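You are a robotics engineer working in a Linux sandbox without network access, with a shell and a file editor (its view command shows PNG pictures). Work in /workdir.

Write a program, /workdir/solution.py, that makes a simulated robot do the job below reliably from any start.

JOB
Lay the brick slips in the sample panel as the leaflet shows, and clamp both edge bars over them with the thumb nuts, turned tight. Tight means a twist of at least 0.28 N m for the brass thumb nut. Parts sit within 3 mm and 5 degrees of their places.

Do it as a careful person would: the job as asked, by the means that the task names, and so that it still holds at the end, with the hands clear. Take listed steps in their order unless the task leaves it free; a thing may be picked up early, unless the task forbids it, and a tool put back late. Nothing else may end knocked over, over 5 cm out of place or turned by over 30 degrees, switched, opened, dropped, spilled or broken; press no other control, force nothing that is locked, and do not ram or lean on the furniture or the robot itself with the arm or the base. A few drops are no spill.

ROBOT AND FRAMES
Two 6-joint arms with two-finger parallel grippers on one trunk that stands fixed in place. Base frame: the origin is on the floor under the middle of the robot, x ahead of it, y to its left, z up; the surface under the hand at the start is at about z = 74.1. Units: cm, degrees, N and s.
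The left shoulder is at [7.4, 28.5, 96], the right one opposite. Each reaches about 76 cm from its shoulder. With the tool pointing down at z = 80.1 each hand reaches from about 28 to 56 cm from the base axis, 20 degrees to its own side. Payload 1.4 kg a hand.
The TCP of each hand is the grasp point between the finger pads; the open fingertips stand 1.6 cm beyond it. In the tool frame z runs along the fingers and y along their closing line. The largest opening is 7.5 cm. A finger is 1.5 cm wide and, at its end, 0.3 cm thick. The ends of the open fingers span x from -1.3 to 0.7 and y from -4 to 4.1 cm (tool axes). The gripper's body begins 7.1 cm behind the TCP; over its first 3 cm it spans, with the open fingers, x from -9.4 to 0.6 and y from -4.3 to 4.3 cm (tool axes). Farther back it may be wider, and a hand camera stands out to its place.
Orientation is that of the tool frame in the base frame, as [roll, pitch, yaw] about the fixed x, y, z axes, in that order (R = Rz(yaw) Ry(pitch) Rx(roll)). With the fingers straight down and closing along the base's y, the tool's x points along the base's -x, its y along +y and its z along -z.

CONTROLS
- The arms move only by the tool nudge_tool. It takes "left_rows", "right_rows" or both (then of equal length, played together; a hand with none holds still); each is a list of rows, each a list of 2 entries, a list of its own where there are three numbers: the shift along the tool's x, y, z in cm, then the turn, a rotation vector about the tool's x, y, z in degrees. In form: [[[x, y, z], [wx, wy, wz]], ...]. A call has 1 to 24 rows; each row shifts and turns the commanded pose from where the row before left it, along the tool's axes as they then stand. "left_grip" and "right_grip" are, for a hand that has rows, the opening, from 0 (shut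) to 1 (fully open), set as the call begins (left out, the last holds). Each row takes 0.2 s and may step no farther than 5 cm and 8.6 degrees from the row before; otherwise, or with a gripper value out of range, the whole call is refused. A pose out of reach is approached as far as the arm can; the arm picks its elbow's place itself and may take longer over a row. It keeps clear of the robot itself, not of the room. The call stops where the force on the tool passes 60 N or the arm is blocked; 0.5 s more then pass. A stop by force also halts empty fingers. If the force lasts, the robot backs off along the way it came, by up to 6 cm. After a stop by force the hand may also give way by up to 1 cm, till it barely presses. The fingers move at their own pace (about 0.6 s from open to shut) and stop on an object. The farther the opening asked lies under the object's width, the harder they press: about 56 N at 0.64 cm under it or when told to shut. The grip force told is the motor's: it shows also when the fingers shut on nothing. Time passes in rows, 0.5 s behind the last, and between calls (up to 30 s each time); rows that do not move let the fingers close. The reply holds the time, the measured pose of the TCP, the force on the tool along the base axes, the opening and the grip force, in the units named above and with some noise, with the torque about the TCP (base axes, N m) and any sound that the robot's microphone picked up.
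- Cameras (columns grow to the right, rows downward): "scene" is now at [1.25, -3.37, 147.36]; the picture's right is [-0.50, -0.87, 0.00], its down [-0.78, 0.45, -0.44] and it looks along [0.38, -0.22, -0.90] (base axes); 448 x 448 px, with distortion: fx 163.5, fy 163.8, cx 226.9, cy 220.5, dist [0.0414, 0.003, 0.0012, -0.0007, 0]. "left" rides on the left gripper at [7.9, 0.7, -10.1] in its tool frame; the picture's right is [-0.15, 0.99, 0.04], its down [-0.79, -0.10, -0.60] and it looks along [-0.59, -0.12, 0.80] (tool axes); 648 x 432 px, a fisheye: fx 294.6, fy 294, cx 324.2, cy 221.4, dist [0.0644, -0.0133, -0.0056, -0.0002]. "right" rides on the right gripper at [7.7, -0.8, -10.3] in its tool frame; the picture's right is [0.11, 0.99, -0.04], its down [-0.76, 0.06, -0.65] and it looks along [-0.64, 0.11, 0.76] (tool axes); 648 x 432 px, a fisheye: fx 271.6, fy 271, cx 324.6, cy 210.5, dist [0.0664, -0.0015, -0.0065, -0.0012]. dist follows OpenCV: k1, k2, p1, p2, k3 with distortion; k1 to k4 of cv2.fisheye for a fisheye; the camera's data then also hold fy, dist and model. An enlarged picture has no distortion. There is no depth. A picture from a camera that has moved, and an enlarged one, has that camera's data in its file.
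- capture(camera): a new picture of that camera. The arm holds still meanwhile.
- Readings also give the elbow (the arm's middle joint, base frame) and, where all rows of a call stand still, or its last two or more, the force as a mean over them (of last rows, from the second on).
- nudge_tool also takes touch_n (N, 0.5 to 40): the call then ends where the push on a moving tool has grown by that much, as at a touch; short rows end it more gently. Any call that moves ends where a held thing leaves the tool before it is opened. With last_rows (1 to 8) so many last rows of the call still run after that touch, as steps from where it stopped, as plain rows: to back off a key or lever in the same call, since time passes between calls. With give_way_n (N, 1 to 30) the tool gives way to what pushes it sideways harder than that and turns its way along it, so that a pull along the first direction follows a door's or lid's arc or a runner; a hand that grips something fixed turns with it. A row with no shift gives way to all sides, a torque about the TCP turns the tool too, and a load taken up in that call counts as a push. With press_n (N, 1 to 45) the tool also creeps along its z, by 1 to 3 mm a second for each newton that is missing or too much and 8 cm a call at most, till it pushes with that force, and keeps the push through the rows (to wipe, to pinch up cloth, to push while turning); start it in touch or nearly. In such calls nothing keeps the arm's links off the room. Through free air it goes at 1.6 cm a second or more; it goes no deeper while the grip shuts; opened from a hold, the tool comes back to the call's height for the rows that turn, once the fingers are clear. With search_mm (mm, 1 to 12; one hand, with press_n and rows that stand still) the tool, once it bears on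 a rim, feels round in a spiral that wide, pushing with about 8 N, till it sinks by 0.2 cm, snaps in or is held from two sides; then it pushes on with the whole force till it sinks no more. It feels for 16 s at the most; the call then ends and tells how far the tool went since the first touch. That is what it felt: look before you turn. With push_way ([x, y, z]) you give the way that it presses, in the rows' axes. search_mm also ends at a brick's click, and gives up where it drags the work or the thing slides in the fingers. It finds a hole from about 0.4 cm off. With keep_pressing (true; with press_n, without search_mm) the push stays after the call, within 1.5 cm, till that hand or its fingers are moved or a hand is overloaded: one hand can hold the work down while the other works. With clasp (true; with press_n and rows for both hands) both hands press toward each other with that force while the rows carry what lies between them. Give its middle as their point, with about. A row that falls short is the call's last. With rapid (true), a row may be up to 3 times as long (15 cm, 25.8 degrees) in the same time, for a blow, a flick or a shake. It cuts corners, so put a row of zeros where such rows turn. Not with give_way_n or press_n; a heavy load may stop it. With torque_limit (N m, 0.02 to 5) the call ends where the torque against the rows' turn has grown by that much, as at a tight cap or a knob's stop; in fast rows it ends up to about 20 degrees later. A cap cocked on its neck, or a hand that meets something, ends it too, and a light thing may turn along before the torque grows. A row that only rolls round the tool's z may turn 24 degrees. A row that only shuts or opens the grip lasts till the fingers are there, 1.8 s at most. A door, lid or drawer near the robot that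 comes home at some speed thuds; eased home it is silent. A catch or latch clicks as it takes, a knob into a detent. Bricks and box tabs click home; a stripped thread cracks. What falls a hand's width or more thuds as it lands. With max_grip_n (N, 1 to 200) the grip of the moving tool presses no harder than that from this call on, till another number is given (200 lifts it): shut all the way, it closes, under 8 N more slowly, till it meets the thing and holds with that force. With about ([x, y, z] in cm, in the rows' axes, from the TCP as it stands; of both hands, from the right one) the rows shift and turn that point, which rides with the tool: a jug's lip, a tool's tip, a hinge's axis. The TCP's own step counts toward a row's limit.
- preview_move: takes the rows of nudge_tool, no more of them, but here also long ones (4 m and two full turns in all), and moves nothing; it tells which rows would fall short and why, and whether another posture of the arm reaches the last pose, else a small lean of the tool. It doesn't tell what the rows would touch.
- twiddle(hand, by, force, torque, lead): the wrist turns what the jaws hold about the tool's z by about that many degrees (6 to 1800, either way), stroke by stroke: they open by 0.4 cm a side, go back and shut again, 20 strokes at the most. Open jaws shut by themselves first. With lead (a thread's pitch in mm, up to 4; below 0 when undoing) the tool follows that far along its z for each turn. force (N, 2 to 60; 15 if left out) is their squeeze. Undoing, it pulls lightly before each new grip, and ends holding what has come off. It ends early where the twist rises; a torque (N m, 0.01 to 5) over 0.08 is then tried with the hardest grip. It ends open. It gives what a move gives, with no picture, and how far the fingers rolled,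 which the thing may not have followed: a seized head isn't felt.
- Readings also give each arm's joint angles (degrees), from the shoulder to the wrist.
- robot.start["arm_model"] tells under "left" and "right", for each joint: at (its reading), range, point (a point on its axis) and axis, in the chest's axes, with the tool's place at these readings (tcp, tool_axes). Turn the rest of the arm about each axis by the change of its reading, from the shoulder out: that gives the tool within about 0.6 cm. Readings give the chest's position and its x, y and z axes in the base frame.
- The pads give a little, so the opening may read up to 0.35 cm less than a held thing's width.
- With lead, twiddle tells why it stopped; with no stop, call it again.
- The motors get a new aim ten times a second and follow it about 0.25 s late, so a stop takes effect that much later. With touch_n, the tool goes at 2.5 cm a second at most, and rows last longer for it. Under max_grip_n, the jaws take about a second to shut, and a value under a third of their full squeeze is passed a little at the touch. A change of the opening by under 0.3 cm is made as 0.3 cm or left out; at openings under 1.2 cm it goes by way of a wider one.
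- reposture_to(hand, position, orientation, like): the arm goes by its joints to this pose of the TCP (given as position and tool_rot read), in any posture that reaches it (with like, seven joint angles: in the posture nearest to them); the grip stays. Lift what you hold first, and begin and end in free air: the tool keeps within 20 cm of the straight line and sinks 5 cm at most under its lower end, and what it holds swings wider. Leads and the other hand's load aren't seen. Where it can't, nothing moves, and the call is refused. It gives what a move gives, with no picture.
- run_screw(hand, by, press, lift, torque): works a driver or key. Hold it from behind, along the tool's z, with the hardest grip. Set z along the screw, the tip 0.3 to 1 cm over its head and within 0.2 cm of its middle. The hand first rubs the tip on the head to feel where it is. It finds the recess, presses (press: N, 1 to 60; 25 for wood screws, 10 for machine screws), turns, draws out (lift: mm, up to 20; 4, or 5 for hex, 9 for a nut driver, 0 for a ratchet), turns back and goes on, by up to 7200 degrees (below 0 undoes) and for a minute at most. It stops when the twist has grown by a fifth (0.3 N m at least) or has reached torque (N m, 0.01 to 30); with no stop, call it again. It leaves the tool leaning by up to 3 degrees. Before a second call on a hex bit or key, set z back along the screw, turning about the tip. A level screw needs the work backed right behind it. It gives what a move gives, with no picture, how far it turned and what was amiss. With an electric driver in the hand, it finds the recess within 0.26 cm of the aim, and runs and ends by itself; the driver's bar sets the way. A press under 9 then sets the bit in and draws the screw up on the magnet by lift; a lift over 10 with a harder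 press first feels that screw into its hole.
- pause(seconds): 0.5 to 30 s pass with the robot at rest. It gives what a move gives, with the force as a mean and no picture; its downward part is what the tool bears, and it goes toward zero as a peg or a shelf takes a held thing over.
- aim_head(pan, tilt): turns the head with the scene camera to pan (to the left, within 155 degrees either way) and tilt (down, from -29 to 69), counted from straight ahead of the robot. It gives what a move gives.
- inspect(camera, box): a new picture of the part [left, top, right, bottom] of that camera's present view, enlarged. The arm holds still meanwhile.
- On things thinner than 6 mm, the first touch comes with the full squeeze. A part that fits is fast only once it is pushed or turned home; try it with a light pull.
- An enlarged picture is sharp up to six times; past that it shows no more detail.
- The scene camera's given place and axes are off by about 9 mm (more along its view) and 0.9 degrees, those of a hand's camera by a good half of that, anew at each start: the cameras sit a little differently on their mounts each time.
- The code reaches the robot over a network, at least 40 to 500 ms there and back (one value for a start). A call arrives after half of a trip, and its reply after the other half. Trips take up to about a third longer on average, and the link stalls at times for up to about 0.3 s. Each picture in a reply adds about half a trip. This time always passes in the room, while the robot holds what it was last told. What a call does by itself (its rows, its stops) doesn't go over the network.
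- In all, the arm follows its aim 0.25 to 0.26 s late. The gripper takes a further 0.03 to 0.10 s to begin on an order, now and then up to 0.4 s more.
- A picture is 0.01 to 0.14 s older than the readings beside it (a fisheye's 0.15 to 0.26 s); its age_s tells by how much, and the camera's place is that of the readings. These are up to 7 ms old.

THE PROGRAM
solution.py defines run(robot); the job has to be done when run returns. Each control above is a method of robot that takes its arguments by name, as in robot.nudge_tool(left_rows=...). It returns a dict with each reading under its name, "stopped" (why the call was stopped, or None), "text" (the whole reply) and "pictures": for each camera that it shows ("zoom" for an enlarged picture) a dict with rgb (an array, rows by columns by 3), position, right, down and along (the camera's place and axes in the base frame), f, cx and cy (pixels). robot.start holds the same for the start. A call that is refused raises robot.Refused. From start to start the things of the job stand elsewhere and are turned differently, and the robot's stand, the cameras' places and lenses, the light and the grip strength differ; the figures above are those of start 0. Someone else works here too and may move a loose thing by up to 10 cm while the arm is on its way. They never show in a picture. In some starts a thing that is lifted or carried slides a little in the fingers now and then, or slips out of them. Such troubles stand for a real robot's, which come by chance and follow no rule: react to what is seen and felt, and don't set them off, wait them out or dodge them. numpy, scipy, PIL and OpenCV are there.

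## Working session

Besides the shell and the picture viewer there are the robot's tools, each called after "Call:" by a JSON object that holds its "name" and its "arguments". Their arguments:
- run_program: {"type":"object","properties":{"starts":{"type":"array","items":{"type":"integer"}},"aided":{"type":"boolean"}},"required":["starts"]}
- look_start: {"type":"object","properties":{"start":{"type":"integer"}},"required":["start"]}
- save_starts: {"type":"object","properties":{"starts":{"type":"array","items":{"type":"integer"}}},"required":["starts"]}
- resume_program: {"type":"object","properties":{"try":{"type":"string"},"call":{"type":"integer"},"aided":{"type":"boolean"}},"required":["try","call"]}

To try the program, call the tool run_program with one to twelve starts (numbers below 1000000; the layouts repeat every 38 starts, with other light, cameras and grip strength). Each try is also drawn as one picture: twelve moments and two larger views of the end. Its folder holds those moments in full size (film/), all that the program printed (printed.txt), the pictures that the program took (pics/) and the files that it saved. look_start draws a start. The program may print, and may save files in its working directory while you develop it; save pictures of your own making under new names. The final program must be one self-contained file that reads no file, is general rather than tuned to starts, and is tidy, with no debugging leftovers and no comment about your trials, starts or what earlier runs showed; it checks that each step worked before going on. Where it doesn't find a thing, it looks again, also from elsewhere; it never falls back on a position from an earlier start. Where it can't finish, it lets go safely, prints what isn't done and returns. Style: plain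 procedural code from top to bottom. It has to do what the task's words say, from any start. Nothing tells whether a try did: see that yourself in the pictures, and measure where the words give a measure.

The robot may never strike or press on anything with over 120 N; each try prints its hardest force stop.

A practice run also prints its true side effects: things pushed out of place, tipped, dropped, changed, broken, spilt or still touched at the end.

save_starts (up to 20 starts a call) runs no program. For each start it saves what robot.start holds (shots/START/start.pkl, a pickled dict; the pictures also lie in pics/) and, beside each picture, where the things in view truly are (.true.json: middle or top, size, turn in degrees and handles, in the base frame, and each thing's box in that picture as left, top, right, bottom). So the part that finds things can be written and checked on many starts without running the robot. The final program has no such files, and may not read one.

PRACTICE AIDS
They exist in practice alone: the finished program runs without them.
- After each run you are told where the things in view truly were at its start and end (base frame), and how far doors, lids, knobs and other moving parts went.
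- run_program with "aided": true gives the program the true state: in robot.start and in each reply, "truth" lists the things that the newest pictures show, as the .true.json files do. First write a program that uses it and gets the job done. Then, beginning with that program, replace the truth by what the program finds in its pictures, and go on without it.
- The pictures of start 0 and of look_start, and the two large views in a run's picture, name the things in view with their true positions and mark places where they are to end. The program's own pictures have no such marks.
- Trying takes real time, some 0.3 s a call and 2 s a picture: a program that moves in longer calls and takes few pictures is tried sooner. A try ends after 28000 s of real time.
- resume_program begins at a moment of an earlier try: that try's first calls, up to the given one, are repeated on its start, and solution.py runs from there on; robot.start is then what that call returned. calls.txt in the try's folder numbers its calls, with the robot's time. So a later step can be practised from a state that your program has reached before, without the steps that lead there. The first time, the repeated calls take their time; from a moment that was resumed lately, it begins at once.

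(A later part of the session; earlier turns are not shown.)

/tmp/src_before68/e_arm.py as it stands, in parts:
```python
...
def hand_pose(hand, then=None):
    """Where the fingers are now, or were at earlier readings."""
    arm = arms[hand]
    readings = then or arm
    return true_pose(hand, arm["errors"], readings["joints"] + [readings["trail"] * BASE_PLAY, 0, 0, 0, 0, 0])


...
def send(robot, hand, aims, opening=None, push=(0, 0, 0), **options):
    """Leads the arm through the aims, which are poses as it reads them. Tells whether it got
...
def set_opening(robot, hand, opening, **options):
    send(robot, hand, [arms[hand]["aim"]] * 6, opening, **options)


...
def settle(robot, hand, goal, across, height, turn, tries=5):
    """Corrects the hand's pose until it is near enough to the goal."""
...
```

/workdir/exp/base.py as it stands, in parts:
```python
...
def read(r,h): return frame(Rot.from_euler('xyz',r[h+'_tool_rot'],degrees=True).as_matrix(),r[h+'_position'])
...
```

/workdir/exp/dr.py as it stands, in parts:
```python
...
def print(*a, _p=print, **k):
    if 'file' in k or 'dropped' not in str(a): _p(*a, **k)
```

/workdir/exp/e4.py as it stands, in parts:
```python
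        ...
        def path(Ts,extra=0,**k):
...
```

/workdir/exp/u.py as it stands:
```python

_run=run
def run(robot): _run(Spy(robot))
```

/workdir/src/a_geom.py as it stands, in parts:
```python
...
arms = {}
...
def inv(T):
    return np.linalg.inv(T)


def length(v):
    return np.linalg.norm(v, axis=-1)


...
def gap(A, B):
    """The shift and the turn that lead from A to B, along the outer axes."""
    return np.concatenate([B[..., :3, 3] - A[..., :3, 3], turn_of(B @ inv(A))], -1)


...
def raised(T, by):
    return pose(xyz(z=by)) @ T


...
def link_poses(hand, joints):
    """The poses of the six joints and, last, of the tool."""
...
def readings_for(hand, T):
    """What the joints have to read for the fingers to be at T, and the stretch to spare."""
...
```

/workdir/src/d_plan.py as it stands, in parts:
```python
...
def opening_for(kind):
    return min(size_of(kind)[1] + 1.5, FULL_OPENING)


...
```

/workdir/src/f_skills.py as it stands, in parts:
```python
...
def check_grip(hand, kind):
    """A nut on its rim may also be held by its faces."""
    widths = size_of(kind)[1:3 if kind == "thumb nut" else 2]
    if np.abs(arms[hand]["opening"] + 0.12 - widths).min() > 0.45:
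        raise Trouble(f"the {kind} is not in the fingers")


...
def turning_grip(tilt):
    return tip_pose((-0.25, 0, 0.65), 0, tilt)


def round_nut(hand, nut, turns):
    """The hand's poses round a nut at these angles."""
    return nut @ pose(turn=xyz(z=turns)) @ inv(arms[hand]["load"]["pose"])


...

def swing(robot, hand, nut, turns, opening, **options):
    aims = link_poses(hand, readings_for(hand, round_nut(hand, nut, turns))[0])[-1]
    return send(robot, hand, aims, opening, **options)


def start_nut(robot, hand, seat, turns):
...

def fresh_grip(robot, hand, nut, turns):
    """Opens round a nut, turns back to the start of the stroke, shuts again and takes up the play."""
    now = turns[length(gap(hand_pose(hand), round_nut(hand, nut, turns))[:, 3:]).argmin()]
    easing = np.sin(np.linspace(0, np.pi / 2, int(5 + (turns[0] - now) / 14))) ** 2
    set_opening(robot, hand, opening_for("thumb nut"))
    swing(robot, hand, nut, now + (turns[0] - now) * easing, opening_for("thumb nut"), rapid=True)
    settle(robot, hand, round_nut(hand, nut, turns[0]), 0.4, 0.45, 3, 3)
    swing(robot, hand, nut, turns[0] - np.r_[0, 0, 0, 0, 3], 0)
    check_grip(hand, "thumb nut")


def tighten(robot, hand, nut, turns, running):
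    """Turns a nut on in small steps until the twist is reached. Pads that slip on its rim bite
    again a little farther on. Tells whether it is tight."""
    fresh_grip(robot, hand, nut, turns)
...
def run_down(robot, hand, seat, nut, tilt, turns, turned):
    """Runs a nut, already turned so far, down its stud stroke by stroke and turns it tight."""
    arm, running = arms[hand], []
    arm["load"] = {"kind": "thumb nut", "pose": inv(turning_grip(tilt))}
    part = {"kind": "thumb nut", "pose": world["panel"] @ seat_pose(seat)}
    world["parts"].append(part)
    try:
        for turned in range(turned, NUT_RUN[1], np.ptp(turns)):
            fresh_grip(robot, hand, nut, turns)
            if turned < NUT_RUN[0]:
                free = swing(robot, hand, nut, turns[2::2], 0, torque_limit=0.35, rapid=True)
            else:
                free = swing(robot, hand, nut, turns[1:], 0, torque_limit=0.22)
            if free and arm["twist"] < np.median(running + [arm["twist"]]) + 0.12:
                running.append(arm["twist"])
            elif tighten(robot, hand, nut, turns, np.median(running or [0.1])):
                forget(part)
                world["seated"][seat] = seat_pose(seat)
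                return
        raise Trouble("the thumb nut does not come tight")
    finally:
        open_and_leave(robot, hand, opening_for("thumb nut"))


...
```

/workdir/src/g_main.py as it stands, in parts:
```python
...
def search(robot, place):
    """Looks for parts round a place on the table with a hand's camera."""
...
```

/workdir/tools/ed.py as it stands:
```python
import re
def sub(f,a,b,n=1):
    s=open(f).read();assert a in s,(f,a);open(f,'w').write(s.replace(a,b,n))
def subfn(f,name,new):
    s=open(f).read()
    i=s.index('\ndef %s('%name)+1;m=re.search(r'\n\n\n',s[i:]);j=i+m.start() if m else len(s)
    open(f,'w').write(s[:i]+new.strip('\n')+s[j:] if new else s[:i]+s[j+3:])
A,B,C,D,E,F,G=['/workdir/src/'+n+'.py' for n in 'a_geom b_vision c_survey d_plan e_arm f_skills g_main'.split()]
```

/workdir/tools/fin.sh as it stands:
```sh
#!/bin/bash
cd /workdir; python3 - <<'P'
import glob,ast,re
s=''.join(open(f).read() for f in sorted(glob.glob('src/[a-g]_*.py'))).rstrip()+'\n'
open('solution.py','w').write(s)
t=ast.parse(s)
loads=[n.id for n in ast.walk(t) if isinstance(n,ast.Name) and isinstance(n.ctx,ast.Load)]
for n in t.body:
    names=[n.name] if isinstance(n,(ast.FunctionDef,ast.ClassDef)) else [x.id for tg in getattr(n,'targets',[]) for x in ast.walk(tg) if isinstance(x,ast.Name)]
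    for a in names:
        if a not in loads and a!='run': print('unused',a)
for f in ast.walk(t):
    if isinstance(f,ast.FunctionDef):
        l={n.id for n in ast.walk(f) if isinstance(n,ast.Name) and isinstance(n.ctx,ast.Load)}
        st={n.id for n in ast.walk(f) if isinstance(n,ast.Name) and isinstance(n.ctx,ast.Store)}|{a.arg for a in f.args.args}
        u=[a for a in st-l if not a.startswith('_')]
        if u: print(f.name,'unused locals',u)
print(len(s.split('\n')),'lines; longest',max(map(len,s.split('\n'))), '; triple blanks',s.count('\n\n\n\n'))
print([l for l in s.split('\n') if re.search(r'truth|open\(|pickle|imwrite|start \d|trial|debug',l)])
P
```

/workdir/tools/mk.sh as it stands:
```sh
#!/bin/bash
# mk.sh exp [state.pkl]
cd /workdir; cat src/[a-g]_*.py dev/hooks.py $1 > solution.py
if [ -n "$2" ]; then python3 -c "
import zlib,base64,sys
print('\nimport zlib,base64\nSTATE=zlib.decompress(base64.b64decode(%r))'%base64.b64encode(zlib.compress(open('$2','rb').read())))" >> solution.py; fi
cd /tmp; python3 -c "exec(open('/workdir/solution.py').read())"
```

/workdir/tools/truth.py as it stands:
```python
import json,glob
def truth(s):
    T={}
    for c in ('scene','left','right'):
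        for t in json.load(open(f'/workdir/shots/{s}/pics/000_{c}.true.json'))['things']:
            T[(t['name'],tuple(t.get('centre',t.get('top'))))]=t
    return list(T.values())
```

```bash
cd /workdir && python3 - <<'P'
import sys;sys.path.insert(0,'tools')
from truth import truth
print('layout 13 fence nuts at start:',[(t['centre'],t['yaw']) for t in truth(13) if 'fence' in t['name']])
P
for r in 1022 582 565 538; do echo "=== $r"; grep -nE -B7 -A3 "TROUBLE in (seat_one)|passed its limit" runs/070_start$r/out.txt | grep -v "fit#.*fit_panel" | cut -c1-215; done; grep -h "TIGHTEN\|SCREWED" runs/070_*/out.txt | paste - - | cut -c1-150
```

```text
layout 13 fence nuts at start: []
=== 1022
649-[484 t890]    fit#324 fit_part 0.53 [-0.07  0.03 -0.02  0.   -0.   -0.11]
650-[484 t890] SEATED right 9 18 [ 0.01  0.06 -0.   -0.01 -0.   -0.13] true [-0.03  0.13  0.14  0.  ]
651-[486 t898]   travel right 2 [  1.49 -55.61  97.6 ] [-103.    8.   97.   73.   90.   -5.]
652-[490 t898] SURVEY [0, 1, 2, 3, 4, 5, 6, 7, 8, 9] [ 36.62 -16.04  75.43] [('t', [52.6, -32.8]), ('t', [50.7, 30.0])] 
653-[490 t898] ADVANCE thumb nut
654-[492 t913]   travel left 2 [50.74 29.99 83.36] [  7.  47.  71.  63.  88. -85.]
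655-[493 t913] NUTSEEN 90 [51.62 33.3  -0.07] -119.0 #325 0.19 0.36 0.00 [([52.6, 34.8, 75.5], 0), ([51.9, -33.9, 75.5], 0)]
656:[493 t913] TROUBLE in seat_one the thumb nut is not where it was
657-[494 t916]   move [ 0.5  -0.05  1.01 -0.14 -1.4   0.05] lead [ 0.5  -0.16  0.99] [2.4, -0.3, -2.9]
658-[495 t918]   move [-0.08  0.01  0.28  0.01  0.3   0.05] lead [ 0.42 -0.12  0.88] [0.8, 0.3, -0.7]
659-[497 t926]   travel left 2 [ 1.49 55.61 97.6 ] [-100.    5.  100.   75.   90.   -1.]
--
732-[565 t1071]   swing True 1 147 [-0.02  0.17 -0.18  0.37  0.28  1.11] Tz 0.0 2.26 [-4.4, 3.0, 1.1]
733-[566 t1076]   swing True 1 6 [ 0.1   0.06 -0.16  0.94 -0.54  1.2 ] Tz 0.03 2.26 [1.3, -2.6, 0.7]
734-[568 t1082]   swing True 1 150 [ 0.01  0.09 -0.56  0.32  0.51  0.7 ] Tz -0.05 3.86 [3.3, -2.9, -0.8]
735-[569 t1084]   move [ 0.01 -0.15  0.09 -0.36 -0.08 -0.29] lead [ 0.06 -0.16  0.66] [2.7, -1.5, -1.1]
736-[569 t1084]   settle True 1 [ 0.01 -0.15  0.09 -0.36 -0.08 -0.29]
737-[570 t1085]   swing True 1 147 [-0.05  0.16 -0.3   0.36  0.28  1.44] Tz 0.03 2.24 [-4.5, 1.4, 0.3]
738-[571 t1091]   swing True 1 6 [ 0.11  0.09 -0.27  0.55 -0.31  1.59] Tz 0.07 2.24 [3.6, -4.7, 1.0]
739:[573 t1096] STOP nudge_tool stopped in row 13 (left hand): the force on the tool passed its limit at 60 N (the readings are from after the stop); the commanded pose is now the measured one
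740-[573 t1096]   swing False 1 150 [ -0.55   0.16  -0.39  -0.1    0.74 -29.49] Tz -0.05 3.95 [4.0, -2.5, 0.2]
741-[574 t1098]   move [ 0.49  0.16  0.38  0.67 -1.16  0.62] lead [0.5  0.21 0.42] [4.7, -2.9, -1.4]
742-[575 t1099]   move [ 0.05 -0.4   0.42 -0.86  0.1  -0.42] lead [ 0.55 -0.2   0.85] [2.5, -1.0, -2.9]
=== 582
675-[501 t892]   travel left 2 [ 1.49 55.61 97.6 ] [-100.    6.   99.   79.   91.   -0.]
676-[505 t892] SURVEY [0, 1, 2, 3, 4, 5, 6, 7, 8, 9] [ 45.92 -22.44  74.42] [('t', [67.0, 1.4]), ('t', [60.8, -9.0])] 
677-[505 t892] ADVANCE thumb nut
678-[507 t908]   travel right 2 [60.31 -9.51 82.46] [ 20.  62.  45.  47.  80. -19.]
679-[508 t908] NUTSEEN 0 [61.32 -9.17  0.2 ] -0.0 #317 0.86 0.41 0.33 [([66.8, 1.1, 75.5], 0), ([60.6, -9.5, 75.5], 0)]
680-[509 t911]   move [ 0.08 -0.08  0.28  0.02 -0.07 -0.17] lead [ 0.09 -0.07  0.3 ] [-2.9, -0.2, 0.3]
681-[510 t911] NUTSEEN 0 [60.45 -9.71 -0.36] 0.0 #318 0.06 0.00 0.00 [([66.8, 1.1, 75.5], 0), ([59.8, -15.1, 75.5], 0)]
682:[510 t911] TROUBLE in seat_one the thumb nut is not where it was
683-[511 t913]   move [ 0.05 -0.01  0.43  0.06 -0.21 -0.07] lead [0.09 0.06 0.73] [6.2, 2.9, -0.5]
684-[512 t914]   move [ 0.05  0.01 -0.    0.06 -0.21  0.02] lead [0.12 0.11 0.6 ] [-3.1, -1.3, -1.8]
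685-[514 t924]   travel right 2 [  1.49 -55.61  97.6 ] [-102.   10.   93.   74.   91.    2.]
=== 565
780-[599 t1110]    fit#355 fit_part 0.45 [ 0.   -0.    0.   -0.01  0.02 -0.  ]
781-[599 t1110]    fit#356 fit_part 0.48 [ 0.03 -0.06 -0.   -0.04  0.01  0.  ]
782-[599 t1110] PICKED right thumb nut 4 vs plan [-0.    0.09 -0.1   0.   -0.24 -0.03] open 2.36 2.517894736842105
783-[600 t1113] STOP nudge_tool stopped in row 6 (right hand): the held thing left the tool; the commanded pose is now the measured one
784-[600 t1113] TROUBLE in travel the arm did not arrive
785-[600 t1113] TROUBLE in start_nut the arm did not arrive
786-[600 t1113] TROUBLE in screw_on the arm did not arrive
787:[600 t1113] TROUBLE in seat_one the arm did not arrive
788-[601 t1114]   move [ 0.01 -0.    0.01  0.    0.   -0.  ] lead [0.01 0.   0.01] [-0.7, -0.2, -0.1]
789-[602 t1116]   move [ 0.  0.  0.  0.  0. -0.] lead [0.01 0.   0.01] [-0.3, 0.1, -0.7]
790-[604 t1123]   travel right 2 [  1.49 -55.61  97.6 ] [-102.    6.   97.   76.   89.    1.]
=== 538
496-[386 t688]    fit#243 fit_part 0.75 [-0.02 -0.14 -0.11 -0.1  -0.04 -0.1 ]
497-[387 t690]   move [ 0.21  0.19  0.61  0.33 -1.08 -0.01] lead [ 0.31 -0.05  0.61] [-9.2, -4.9, 1.8]
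498-[388 t691]   move [-0.39  0.03 -0.66 -0.37  1.07  0.23] lead [-0.03 -0.14 -0.05] [2.6, 0.8, 1.2]
499-[392 t699]   move [ 0.01  0.15  0.92  0.19 -0.41  0.09] lead [ 0.22 -0.41  0.94] [-4.6, -2.3, -2.3]
500-[392 t699]   DRAWN [-1.22  1.73  0.  ]
501-[393 t699]    fit#244 fit_part 0.83 [-0.61 -2.07  0.12 -0.06  0.06  0.15]
502-[393 t699] TROUBLE in slide the half slip does not slide
503:[393 t699] TROUBLE in seat_one the half slip does not slide
504-[394 t701]   move [ 0.06  0.02  0.26  0.02  0.08 -0.03] lead [ 0.28 -0.4   0.86] [-6.4, -3.2, -2.3]
505-[395 t702]   move [-0.    0.05  0.25 -0.   -0.    0.08] lead [ 0.27 -0.33  0.85] [-1.1, -0.6, -2.7]
506-[398 t715]   travel right 3 [  1.49 -55.61  97.6 ] [-101.    4.  100.   76.   93.   -0.]
[601 t1160] TIGHTEN True 8 0.065 0.56	[603 t1164] SCREWED left 10 92 tilt -0
[711 t1413] TIGHTEN True 8 0.08 0.57	[713 t1417] SCREWED right 11 81 tilt -0
[616 t1164] TIGHTEN True 7 0.07 0.53	[618 t1168] SCREWED left 10 72 tilt -0
[695 t1352] TIGHTEN True 6 0.08 0.62	[697 t1356] SCREWED right 11 64 tilt -0
[660 t1254] TIGHTEN True 7 0.08 0.64	[662 t1257] SCREWED right 11 85 tilt -0
[782 t1547] TIGHTEN True 7 0.095 0.63	[784 t1551] SCREWED left 10 70 tilt -0
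[638 t1156] TIGHTEN True 15 0.08 0.62	[640 t1160] SCREWED right 11 88 tilt -0
[908 t1673] TIGHTEN True 13 0.07 0.6	[910 t1676] SCREWED left 10 235 tilt -0
[621 t1131] TIGHTEN True 7 0.08 0.54	[623 t1135] SCREWED right 11 74 tilt -0
[719 t1346] TIGHTEN True 9 0.065 0.64	[721 t1349] SCREWED right 10 82 tilt -0
[595 t1035] TIGHTEN True 7 0.07 0.5	[597 t1039] SCREWED right 11 80 tilt -0
[761 t1365] TIGHTEN True 6 0.07 0.62	[763 t1369] SCREWED right 10 128 tilt -0
[760 t1473] TIGHTEN True 7 0.07 0.48	[762 t1477] SCREWED right 11 88 tilt -0
[1002 t2007] TIGHTEN True 7 0.07 0.6	[1004 t2011] SCREWED left 10 204 tilt -0
[622 t1186] TIGHTEN True 9 0.07500000000000001 0.59	[624 t1190] SCREWED right 11 79 tilt -0
[797 t1560] TIGHTEN True 9 0.09 0.6	[799 t1564] SCREWED right 10 140 tilt -0
```

View /workdir/runs/070_start507/film.png

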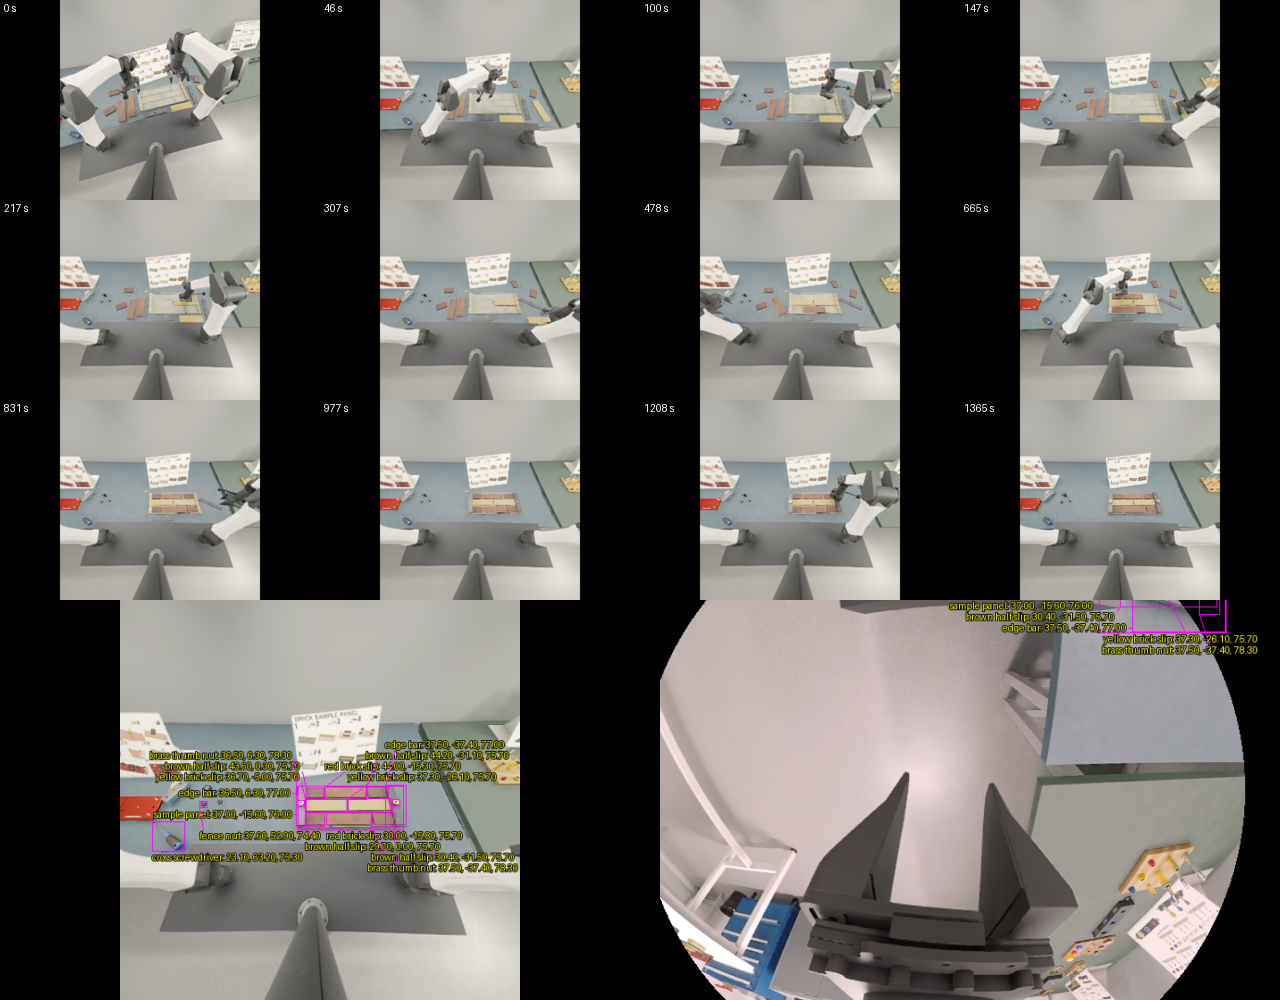

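```bash
cd /workdir && awk '/STARTED left/{f=1} f' runs/070_start1022/out.txt | grep -vE "fit#|  move" | cut -c1-150 | head -64; echo; python3 - <<'P'
import glob,re,numpy as np
z=[]
for f in sorted(glob.glob('runs/0[5-7]*/out.txt')):
    for l in open(f):
        m=re.search(r'swing (True|False) \d+ \S+ \[([^\]]*)\] Tz \S+ (\S+)',l)
        if m and float(m[3])>3.3: z.append(float(m[2].split()[2]))
        if 'passed its limit' in l: print(f.split('/')[1],l[:110].strip())
print(len(z),np.percentile(z,[0,1,5,25,50,75,95,99,100]))
P
```

```text
[526 t978] STARTED left 10 15 150 6 true [ 0.05 -0.23  0.69  0.  ]
[528 t982]   swing True 1 150 [-0.04  0.19 -0.54  0.46  0.23  1.21] Tz -0.02 3.93 [3.9, -4.0, 0.4]
[529 t983]   settle True 1 [ 0.18 -0.19  0.25 -0.15 -0.28  0.12]
[530 t985]   swing True 1 147 [-0.08  0.13 -0.32  0.    0.06  1.62] Tz 0.06 2.24 [-4.8, 3.1, 1.0]
[531 t988]   swing True 1 6 [ 0.1   0.11 -0.27  0.45 -0.3   1.69] Tz 0.02 2.24 [3.6, -4.3, 1.4]
[533 t994]   swing True 1 150 [-0.08  0.15 -0.46  0.32  0.51  0.6 ] Tz -0.02 3.86 [3.9, -2.6, -0.7]
[534 t996]   settle True 1 [ 0.11 -0.25  0.32 -0.55 -0.31 -0.39]
[535 t997]   swing True 1 147 [-0.02  0.18 -0.39  0.28  0.07  1.83] Tz 0.07 2.3 [1.6, -1.3, 1.0]
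[536 t1001]   swing True 1 6 [ 0.13  0.1  -0.37  0.83 -0.53  1.6 ] Tz 0.09 2.3 [4.0, -7.4, -1.1]
[538 t1007]   swing True 1 150 [-0.05  0.12 -0.5   0.45  0.52  0.91] Tz -0.04 3.9 [2.1, -1.4, -0.2]
[539 t1008]   settle True 1 [ 0.   -0.1   0.21 -0.09  0.07 -0.04]
[540 t1010]   swing True 1 147 [-0.09  0.14 -0.31  0.15  0.21  1.31] Tz 0.09 2.3 [-8.9, 4.3, 0.4]
[541 t1013]   swing True 1 6 [ 0.13  0.13 -0.28  0.84 -0.54  1.3 ] Tz 0.02 2.3 [2.6, -4.3, 1.0]
[543 t1019]   swing True 1 150 [-0.08  0.13 -0.59  0.45  0.52  1.01] Tz -0.01 3.9 [-1.4, 1.6, -0.7]
[544 t1020]   settle True 1 [ 0.26 -0.23  0.27 -0.41 -0.58  0.03]
[545 t1022]   swing True 1 147 [-0.08  0.15 -0.38  0.22  0.14  1.38] Tz 0.05 2.24 [-3.6, 2.3, 0.9]
[546 t1025]   swing True 1 6 [ 0.14  0.11 -0.33  0.65 -0.32  1.6 ] Tz 0.07 2.24 [6.1, -6.1, -1.0]
[548 t1031]   swing True 1 150 [-0.08  0.26 -0.61  0.46  0.52  0.91] Tz 0.01 3.86 [-0.7, -0.4, -0.7]
[549 t1032]   settle True 1 [ 0.02 -0.19  0.02 -0.41 -0.58 -0.08]
[550 t1034]   swing True 1 147 [ 0.01  0.24 -0.11  0.5   0.43  1.38] Tz 0.07 2.26 [-5.5, 2.9, 1.3]
[551 t1038]   swing True 1 6 [ 0.05  0.01 -0.09  0.66 -0.22  1.6 ] Tz 0.06 2.26 [-2.9, 2.1, 1.1]
[553 t1044]   swing True 1 150 [-0.03  0.12 -0.59  0.59  0.53  1.01] Tz -0.04 3.86 [4.3, -3.2, -2.2]
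[554 t1045]   settle True 1 [ 0.14 -0.05  0.22  0.07 -0.34  0.2 ]
[555 t1046]   swing True 1 147 [-0.11  0.09 -0.27  0.01  0.21  1.22] Tz 0.02 2.3 [-1.2, -0.9, 0.6]
[556 t1050]   swing True 1 6 [ 0.14  0.18 -0.24  0.83 -0.54  1.4 ] Tz 0.08 2.3 [4.4, -5.6, -0.3]
[558 t1056]   swing True 1 150 [-0.02  0.09 -0.59  0.37  0.58  1.1 ] Tz -0.01 3.9 [2.3, -1.2, -0.6]
[559 t1057]   settle True 1 [ 0.08 -0.16  0.16 -0.43 -0.3   0.11]
[560 t1059]   swing True 1 147 [-0.06  0.14 -0.17  0.23  0.14  0.98] Tz 0.07 2.3 [-4.0, 2.6, 2.8]
[561 t1062]   swing True 1 6 [ 0.05  0.01 -0.16  0.73 -0.53  1.4 ] Tz 0.05 2.3 [5.9, -6.4, -0.2]
[563 t1068]   swing True 1 150 [ 0.02  0.12 -0.61  0.52  0.59  0.81] Tz -0.04 3.9 [2.7, -1.8, -2.0]
[564 t1069]   settle True 1 [-0.1  -0.01  0.07  0.05  0.08 -0.19]
[565 t1071]   swing True 1 147 [-0.02  0.17 -0.18  0.37  0.28  1.11] Tz 0.0 2.26 [-4.4, 3.0, 1.1]
[566 t1076]   swing True 1 6 [ 0.1   0.06 -0.16  0.94 -0.54  1.2 ] Tz 0.03 2.26 [1.3, -2.6, 0.7]
[568 t1082]   swing True 1 150 [ 0.01  0.09 -0.56  0.32  0.51  0.7 ] Tz -0.05 3.86 [3.3, -2.9, -0.8]
[569 t1084]   settle True 1 [ 0.01 -0.15  0.09 -0.36 -0.08 -0.29]
[570 t1085]   swing True 1 147 [-0.05  0.16 -0.3   0.36  0.28  1.44] Tz 0.03 2.24 [-4.5, 1.4, 0.3]
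[571 t1091]   swing True 1 6 [ 0.11  0.09 -0.27  0.55 -0.31  1.59] Tz 0.07 2.24 [3.6, -4.7, 1.0]
[573 t1096] STOP nudge_tool stopped in row 13 (left hand): the force on the tool passed its limit at 60 N (the readings are from after the stop); the 
[573 t1096]   swing False 1 150 [ -0.55   0.16  -0.39  -0.1    0.74 -29.49] Tz -0.05 3.95 [4.0, -2.5, 0.2]
[576 t1101]   settle True 3 [-0.15  0.    0.34  0.24  0.3   0.2 ]
[577 t1102]   swing True 1 147 [-0.06  0.15 -0.34  0.41  0.28 -0.31] Tz 0.07 2.3 [0.5, 2.2, 1.6]
[578 t1108]   swing True 1 6 [ 0.04 -0.03 -0.34  1.36 -0.38  0.81] Tz 0.05 2.3 [1.7, -2.6, 1.0]
[580 t1114]   swing True 1 150 [-0.43 -0.21 -0.74  0.41  1.01 -0.8 ] Tz -0.08 3.9 [7.1, -4.5, -2.6]
[581 t1115]   settle True 1 [-0.06 -0.07  0.29 -0.21 -0.22 -0.41]
[582 t1117]   swing True 1 147 [-0.05  0.15 -0.32  0.48  0.21 -0.31] Tz 0.05 2.3 [-1.4, 2.3, 3.2]
[583 t1123]   swing True 1 6 [ 0.03 -0.01 -0.32  1.07 -0.46  0.11] Tz 0.07 2.3 [-1.3, 1.2, 2.0]
[585 t1129]   swing True 1 150 [-0.41 -0.3  -0.77  0.47  1.23 -0.91] Tz -0.04 3.9 [4.2, -2.0, -1.4]
[586 t1130]   settle True 1 [-0.02 -0.07  0.21  0.06  0.08 -0.31]
[587 t1132]   swing True 1 147 [-0.1   0.1  -0.29  0.43  0.43 -0.91] Tz 0.05 2.3 [-6.7, 6.2, 2.4]
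[588 t1137]   swing True 1 6 [ 0.1   0.06 -0.27  1.26 -0.58 -0.09] Tz 0.08 2.3 [4.1, -4.5, 2.1]
[590 t1143]   swing True 1 150 [-0.39 -0.24 -0.74  0.26  1.   -0.61] Tz -0.05 3.88 [5.4, -3.0, -0.7]
[591 t1145]   settle True 1 [ 0.19 -0.2   0.43 -0.61 -0.67 -0.11]
[592 t1146]   swing True 1 147 [-0.12  0.12 -0.48  0.41  0.43 -0.31] Tz 0.01 2.24 [-4.5, 2.8, -0.6]
[593 t1149] STOP nudge_tool stopped in row 9 (left hand): the torque grew by the amount asked; the commanded pose is now the measured one
[593 t1149]   swing False 1 6 [-0.23 -0.15 -0.44  1.72 -0.41 96.79] Tz -0.07 2.24 [4.3, -3.0, 0.9]
[595 t1154]   swing True 1 150 [-0.1   0.1  -0.44  0.52  0.59  0.81] Tz -0.08 3.93 [-0.7, 0.0, -1.3]
[596 t1156]   swing True 1 147 [-0.09  0.14 -0.53  0.53  0.36  2.79] Tz 0.32 2.3 [-5.1, 2.9, 1.5]
[597 t1157]   swing True 1 145 [-0.11  0.17 -0.53  0.61  0.49  2.89] Tz 0.42 2.3 [-8.5, 5.4, 0.3]
[598 t1158]   swing True 1 142 [-0.08  0.13 -0.51  0.4   0.34  3.78] Tz 0.38 2.3 [-5.0, 2.2, 0.0]
[599 t1158]   swing True 1 140 [-0.07  0.14 -0.52  0.45  0.4   3.29] Tz 0.46 2.3 [-5.3, 2.6, -1.0]
[600 t1160]   swing True 1 138 [-0.1   0.12 -0.51  0.39  0.4   3.88] Tz 0.44 2.3 [-5.0, 2.5, 0.9]
[601 t1160]   swing True 1 135 [-0.07  0.12 -0.51  0.32  0.27  4.39] Tz 0.56 2.3 [-4.8, 1.8, -0.4]
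[601 t1160] TIGHTEN True 8 0.065 0.56
[603 t1164] SCREWED left 10 92 tilt -0

056_start60 [584 t1136] STOP nudge_tool stopped in row 7 (left hand): the force on the tool passed its limit at 60 N (the
069_start527 [616 t1027] STOP nudge_tool stopped in row 10 (right hand): the force on the tool passed its limit at 60 N (th
070_start1022 [573 t1096] STOP nudge_tool stopped in row 13 (left hand): the force on the tool passed its limit at 60 N (the
1433 [-0.77   -0.68   -0.59   -0.28   -0.06    0.1     0.35    0.5068  0.81  ]
```

```bash
cd /workdir && python3 - <<'P'
exec(open('tools/ed.py').read())
subfn(F,'swing','''
def swing(robot, hand, nut, turns, opening, **options):
    hands = round_nut(hand, raised(nut, arms[hand]["load"].get("sag", 0)), turns)
    return send(robot, hand, link_poses(hand, readings_for(hand, hands)[0])[-1], opening, **options)
''')
subfn(F,'fresh_grip','''
def fresh_grip(robot, hand, nut, turns):
    """Opens round a nut, turns back to the start of the stroke, shuts again and takes up the play.
    What the hand sags on the way back is made up for, so that the fingertips stay clear of the bar."""
    load, start = arms[hand]["load"], round_nut(hand, nut, turns[0])
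    now = turns[length(gap(hand_pose(hand), round_nut(hand, nut, turns))[:, 3:]).argmin()]
    easing = np.sin(np.linspace(0, np.pi / 2, int(5 + (turns[0] - now) / 14))) ** 2
    set_opening(robot, hand, opening_for("thumb nut"))
    swing(robot, hand, nut, now + (turns[0] - now) * easing, opening_for("thumb nut"), rapid=True)
    load["sag"] = np.clip(load["sag"] + 0.5 * (gap(hand_pose(hand), start)[2] - 0.1), -0.5, 0.6)
    settle(robot, hand, start, 0.4, 0.45, 3, 3)
    swing(robot, hand, nut, turns[0] - np.r_[0, 0, 0, 0, 3], 0)
    check_grip(hand, "thumb nut")
''')
sub(F,'arm["load"] = {"kind": "thumb nut", "pose": inv(turning_grip(tilt))}','arm["load"] = {"kind": "thumb nut", "pose": inv(turning_grip(tilt)), "sag": 0.15}')
P
tools/fin.sh && tools/mk.sh exp/u.py
```

```text
1982 lines; longest 157 ; triple blanks 0
[]
```

Call:
{"name": "run_program", "arguments": {"starts": [1022,565,544,527,60,583], "aided": true}}

```text
start 1022: the program ran to its end; ended at 1402 s after 697 calls; force stops 0; side effects: none; picture: runs/071_start1022/film.png
truly, at the start (base frame, cm): sample panel middle [35.8, -16.9, 76.9], turned -101.0 degrees; yellow brick slip middle [35.2, 26.8, 75.5], turned 71.0 degrees; yellow brick slip middle [30.9, -46.0, 75.5], turned 14.0 degrees; red brick slip middle [37.6, 9.9, 75.5], turned -7.0 degrees; red brick slip middle [30.8, -65.6, 75.5], turned 64.0 degrees; brown half slip middle [55.2, 8.4, 75.5], turned -28.0 degrees; brown half slip middle [47.9, 17.6, 75.5], turned 74.0 degrees; brown half slip middle [58.3, -48.2, 75.5], turned -23.0 degrees; brown half slip middle [47.2, -57.2, 75.5], turned -125.0 degrees; edge bar middle [21.4, -5.3, 75.3], turned 1.0 degrees; edge bar middle [18.0, -34.7, 75.3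], turned -7.0 degrees; brass thumb nut middle [50.6, 29.3, 75.5], turned 168.0 degrees; brass thumb nut middle [51.9, -33.9, 75.5], turned -70.0 degrees; leaflet middle [69.4, -17.7, 88.6], turned -102.0 degrees; fence nut middle [45.4, 44.3, 75.6], turned -56.0 degrees; handle knob middle [53.9, 41.7, 77.3], turned -135.0 degrees
truly, at the end (base frame, cm): sample panel middle [35.8, -16.9, 76.9], turned -101.0 degrees; yellow brick slip middle [37.6, -7.6, 76.6], turned -100.0 degrees; yellow brick slip middle [34.1, -26.2, 76.6], turned 79.0 degrees; red brick slip middle [29.8, -15.8, 76.6], turned -101.0 degrees; red brick slip middle [42.0, -18.1, 76.6], turned -101.0 degrees; brown half slip middle [44.6, -4.1, 76.6], turned -101.0 degrees; brown half slip middle [32.4, -1.8, 76.6], turned -101.0 degrees; brown half slip middle [27.1, -29.5, 76.6], turned 79.0 degrees; brown half slip middle [39.3, -32.0, 76.6], turned -101.0 degrees; edge bar middle [39.5, 2.4, 77.8], turned 79.0 degrees; edge bar middle [32.2, -36.1, 77.8], turned 79.0 degrees; brass thumb nut middle [39.5, 2.4, 79.0], turned -56.0 degrees; brass thumb nut middle [32.2, -36.1, 79.0], turned 78.0 degrees; cross screwdriver middle [31.7, 51.9, 76.5], turned 26.0 degrees
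The panel is laid and both thumb nuts are tight.

start 565: the program ran to its end; ended at 1926 s after 943 calls; force stops 0; side effects: none; picture: runs/071_start565/film.png
truly, at the start (base frame, cm): sample panel middle [46.7, -13.2, 75.2], turned -103.0 degrees; yellow brick slip middle [45.9, 30.9, 73.8], turned 91.0 degrees; yellow brick slip middle [35.9, -41.9, 73.8], turned -3.0 degrees; red brick slip middle [42.5, 14.7, 73.8], turned -6.0 degrees; red brick slip middle [33.1, -56.6, 73.8], turned 13.0 degrees; brown half slip middle [64.4, 15.2, 73.8], turned -63.0 degrees; brown half slip middle [63.7, -4.3, 73.8], turned 80.0 degrees; brown half slip middle [61.3, -31.1, 73.8], turned -86.0 degrees; brown half slip middle [49.5, -52.3, 73.8], turned 40.0 degrees; edge bar middle [30.3, -2.4, 73.6], turned -9.0 degrees; edge bar middle [29.7, -25.7, 73.6], turned -14.0 degrees; brass thumb nut middle [61.1, -16.2, 73.8], turned -80.0 degrees; brass thumb nut middle [70.6, -49.2, 73.8], turned -135.0 degrees
truly, at the end (base frame, cm): sample panel middle [46.8, -13.1, 75.2], turned -102.0 degrees; yellow brick slip middle [48.9, -3.6, 75.0], turned 78.0 degrees; yellow brick slip middle [44.6, -22.7, 75.0], turned 77.0 degrees; red brick slip middle [53.2, -14.5, 75.0], turned 77.0 degrees; red brick slip middle [40.3, -11.8, 75.0], turned 78.0 degrees; brown half slip middle [43.7, 2.7, 75.0], turned -102.0 degrees; brown half slip middle [56.4, 0.0, 75.0], turned -102.0 degrees; brown half slip middle [37.1, -26.3, 75.0], turned -103.0 degrees; brown half slip middle [49.8, -29.1, 75.0], turned 77.0 degrees; edge bar middle [42.4, -33.2, 76.2], turned -102.0 degrees; edge bar middle [51.2, 6.9, 76.2], turned 78.0 degrees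; brass thumb nut middle [42.3, -33.2, 77.4], turned -140.0 degrees; brass thumb nut middle [51.2, 7.0, 77.4], turned -170.0 degrees
A step failed: the thumb nut is not in the fingers.
The panel is laid and both thumb nuts are tight.

start 544: the program ran to its end; ended at 1412 s after 776 calls; force stops 0; side effects: none; picture: runs/071_start544/film.png
truly, at the start (base frame, cm): sample panel middle [45.6, -23.0, 77.1], turned -91.0 degrees; yellow brick slip middle [39.8, 6.3, 75.5], turned -1.0 degrees; yellow brick slip middle [35.8, -52.0, 75.5], turned -3.0 degrees; red brick slip middle [41.0, 24.9, 75.5], turned -3.0 degrees; red brick slip middle [34.4, -64.0, 75.5], turned 23.0 degrees; brown half slip middle [63.9, 8.4, 75.5], turned -12.0 degrees; brown half slip middle [38.9, 15.1, 75.5], turned -16.0 degrees; brown half slip middle [57.2, -51.5, 75.5], turned 179.0 degrees; brown half slip middle [61.1, -65.5, 75.5], turned 151.0 degrees; edge bar middle [31.0, -10.1, 75.2], turned -1.0 degrees; edge bar middle [29.9, -34.6, 75.2], turned -1.0 degrees; brass thumb nut middle [66.8, 1.1, 75.5], turned 102.0 degrees; brass thumb nut middle [60.6, -9.5, 75.5], turned -25.0 degrees; fence nut middle [49.6, 38.6, 75.4], turned -98.0 degrees; fence nut middle [50.3, 44.6, 75.4], turned -48.0 degrees
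truly, at the end (base frame, cm): sample panel middle [45.6, -23.0, 77.1], turned -91.0 degrees; yellow brick slip middle [45.9, -12.1, 76.8], turned 89.0 degrees; yellow brick slip middle [45.3, -34.1, 76.8], turned -91.0 degrees; red brick slip middle [52.9, -23.2, 76.8], turned 89.0 degrees; red brick slip middle [38.4, -22.9, 76.8], turned 89.0 degrees; brown half slip middle [53.3, -6.8, 76.8], turned -91.0 degrees; brown half slip middle [38.8, -6.5, 76.8], turned -91.0 degrees; brown half slip middle [52.5, -39.7, 76.8], turned 89.0 degrees; brown half slip middle [38.0, -39.4, 76.8], turned 89.0 degrees; edge bar middle [46.1, -0.2, 78.1], turned 89.0 degrees; edge bar middle [45.1, -45.8, 78.1], turned 89.0 degrees; brass thumb nut middle [46.1, -0.2, 79.5], turned 24.0 degrees; brass thumb nut middle [45.1, -45.9, 79.5], turned 153.0 degrees; cross screwdriver middle [36.3, 57.4, 76.2], turned 86.0 degrees
The panel is laid and both thumb nuts are tight.

start 527: the program ran to its end; ended at 1687 s after 902 calls; force stops 0; side effects: none; picture: runs/071_start527/film.png
truly, at the start (base frame, cm): sample panel middle [46.7, -13.2, 75.2], turned -103.0 degrees; yellow brick slip middle [45.9, 30.9, 73.8], turned 91.0 degrees; yellow brick slip middle [35.9, -41.9, 73.8], turned -3.0 degrees; red brick slip middle [42.5, 14.7, 73.8], turned -6.0 degrees; red brick slip middle [33.1, -56.6, 73.8], turned 13.0 degrees; brown half slip middle [64.4, 15.2, 73.8], turned -63.0 degrees; brown half slip middle [63.7, -4.3, 73.8], turned 80.0 degrees; brown half slip middle [61.3, -31.1, 73.8], turned -86.0 degrees; brown half slip middle [49.5, -52.3, 73.8], turned 40.0 degrees; edge bar middle [30.3, -2.4, 73.6], turned -9.0 degrees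; edge bar middle [29.7, -25.7, 73.6], turned -14.0 degrees; brass thumb nut middle [61.1, -16.2, 73.8], turned -80.0 degrees; brass thumb nut middle [70.6, -49.2, 73.8], turned -135.0 degrees; cross screwdriver middle [41.5, 55.2, 74.6], turned 12.0 degrees; fence nut middle [56.6, 45.5, 73.9], turned -73.0 degrees; fence nut middle [56.2, 51.0, 73.9], turned -156.0 degrees
truly, at the end (base frame, cm): sample panel middle [46.6, -13.1, 75.2], turned -103.0 degrees; yellow brick slip middle [48.7, -3.5, 75.0], turned 78.0 degrees; yellow brick slip middle [44.5, -22.7, 75.0], turned 77.0 degrees; red brick slip middle [52.9, -14.5, 75.0], turned 77.0 degrees; red brick slip middle [40.2, -11.8, 75.0], turned 78.0 degrees; brown half slip middle [43.4, 2.7, 75.0], turned -103.0 degrees; brown half slip middle [56.1, 0.0, 75.0], turned -102.0 degrees; brown half slip middle [37.0, -26.3, 75.0], turned -103.0 degrees; brown half slip middle [49.6, -29.1, 75.0], turned 77.0 degrees; edge bar middle [42.2, -33.2, 76.2], turned -102.0 degrees; edge bar middle [51.0, 6.9, 76.2], turned 78.0 degrees; brass thumb nut middle [42.1, -33.2, 77.4], turned -146.0 degrees; brass thumb nut middle [51.1, 6.9, 77.4], turned -157.0 degrees; cross screwdriver middle [41.5, 55.2, 74.6], turned 12.0 degrees
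The panel is laid and both thumb nuts are tight.

start 60: the program ran to its end; ended at 1617 s after 785 calls; force stops 0; side effects: none; picture: runs/071_start60/film.png
truly, at the start (base frame, cm): sample panel middle [47.3, -13.9, 75.7], turned -94.0 degrees; yellow brick slip middle [42.0, 22.9, 74.2], turned -5.0 degrees; yellow brick slip middle [35.7, -54.5, 74.2], turned 176.0 degrees; red brick slip middle [36.2, -44.6, 74.2], turned 172.0 degrees; red brick slip middle [43.1, 14.5, 74.2], turned 179.0 degrees; brown half slip middle [58.6, 31.2, 74.2], turned 108.0 degrees; brown half slip middle [39.0, 33.1, 74.2], turned 153.0 degrees; brown half slip middle [56.0, -44.0, 74.2], turned 80.0 degrees; brown half slip middle [63.5, -59.0, 74.2], turned -4.0 degrees; edge bar middle [31.4, 0.0, 73.9], turned -1.0 degrees; edge bar middle [30.9, -22.7, 73.9], turned -6.0 degrees; brass thumb nut middle [60.4, 23.4, 74.2], turned 167.0 degrees; brass thumb nut middle [68.0, -43.7, 74.2], turned 103.0 degrees; cross screwdriver middle [46.5, 56.1, 74.9], turned 109.0 degrees; fence nut middle [56.1, 47.2, 74.1], turned -74.0 degrees; fence nut middle [57.2, 53.0, 74.1], turned -150.0 degrees
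truly, at the end (base frame, cm): sample panel middle [47.3, -13.9, 75.7], turned -94.0 degrees; yellow brick slip middle [48.0, -3.6, 75.4], turned -94.0 degrees; yellow brick slip middle [46.7, -24.2, 75.4], turned -94.0 degrees; red brick slip middle [40.6, -13.3, 75.4], turned -94.0 degrees; red brick slip middle [54.2, -14.4, 75.4], turned -94.0 degrees; brown half slip middle [55.2, 1.2, 75.4], turned 86.0 degrees; brown half slip middle [41.5, 2.1, 75.4], turned 86.0 degrees; brown half slip middle [39.3, -29.0, 75.4], turned 86.0 degrees; brown half slip middle [53.1, -29.8, 75.4], turned 86.0 degrees; edge bar middle [48.7, 7.7, 76.7], turned 86.0 degrees; edge bar middle [45.9, -35.4, 76.7], turned -94.0 degrees; brass thumb nut middle [45.8, -35.4, 78.0], turned 165.0 degrees; brass thumb nut middle [48.7, 7.7, 78.0], turned 179.0 degrees
The panel is laid and both thumb nuts are tight.

start 583: the program ran to its end; ended at 1499 s after 748 calls; force stops 0; side effects: none; picture: runs/071_start583/film.png
truly, at the start (base frame, cm): sample panel middle [37.0, -15.6, 76.0], turned -89.0 degrees; yellow brick slip middle [30.4, -57.3, 74.5], turned -167.0 degrees; yellow brick slip middle [22.0, -29.7, 74.5], turned -89.0 degrees; red brick slip middle [33.2, 15.2, 74.5], turned -178.0 degrees; red brick slip middle [30.9, 23.3, 74.5], turned 179.0 degrees; brown half slip middle [33.6, 33.8, 74.5], turned -66.0 degrees; brown half slip middle [51.4, 30.1, 74.5], turned 95.0 degrees; brown half slip middle [60.7, -40.9, 74.5], turned 7.0 degrees; brown half slip middle [48.5, -56.7, 74.5], turned 157.0 degrees; edge bar middle [21.8, -5.0, 74.2], turned 1.0 degrees; edge bar middle [31.9, -45.1, 74.2], turned 88.0 degrees; brass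 thumb nut middle [50.0, 11.8, 74.5], turned 2.0 degrees; brass thumb nut middle [57.3, -48.1, 74.5], turned -123.0 degrees; leaflet middle [67.3, -10.7, 86.8], turned -80.0 degrees
truly, at the end (base frame, cm): sample panel middle [37.0, -15.6, 76.0], turned -89.0 degrees; yellow brick slip middle [37.2, -26.2, 75.7], turned -89.0 degrees; yellow brick slip middle [36.9, -5.0, 75.7], turned 91.0 degrees; red brick slip middle [30.2, -15.6, 75.7], turned 91.0 degrees; red brick slip middle [43.9, -15.5, 75.7], turned -89.0 degrees; brown half slip middle [29.9, 0.0, 75.7], turned -89.0 degrees; brown half slip middle [43.8, 0.2, 75.7], turned 91.0 degrees; brown half slip middle [44.2, -31.3, 75.7], turned -89.0 degrees; brown half slip middle [30.4, -31.5, 75.7], turned 90.0 degrees; edge bar middle [36.6, 6.2, 77.0], turned 91.0 degrees; edge bar middle [37.4, -37.4, 77.0], turned 91.0 degrees; brass thumb nut middle [36.7, 6.3, 78.3], turned 53.0 degrees; brass thumb nut middle [37.4, -37.4, 78.3], turned 72.0 degrees; cross screwdriver middle [23.1, 63.2, 75.3], turned 57.0 degrees; fence nut middle [37.6, 52.9, 74.4], turned -135.0 degrees; fence nut middle [38.7, 45.7, 74.4], turned -84.0 degrees
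A step failed: the yellow slip is not where it was.
A step failed: the half slip is not in the fingers.
The panel is laid and both thumb nuts are tight.
```

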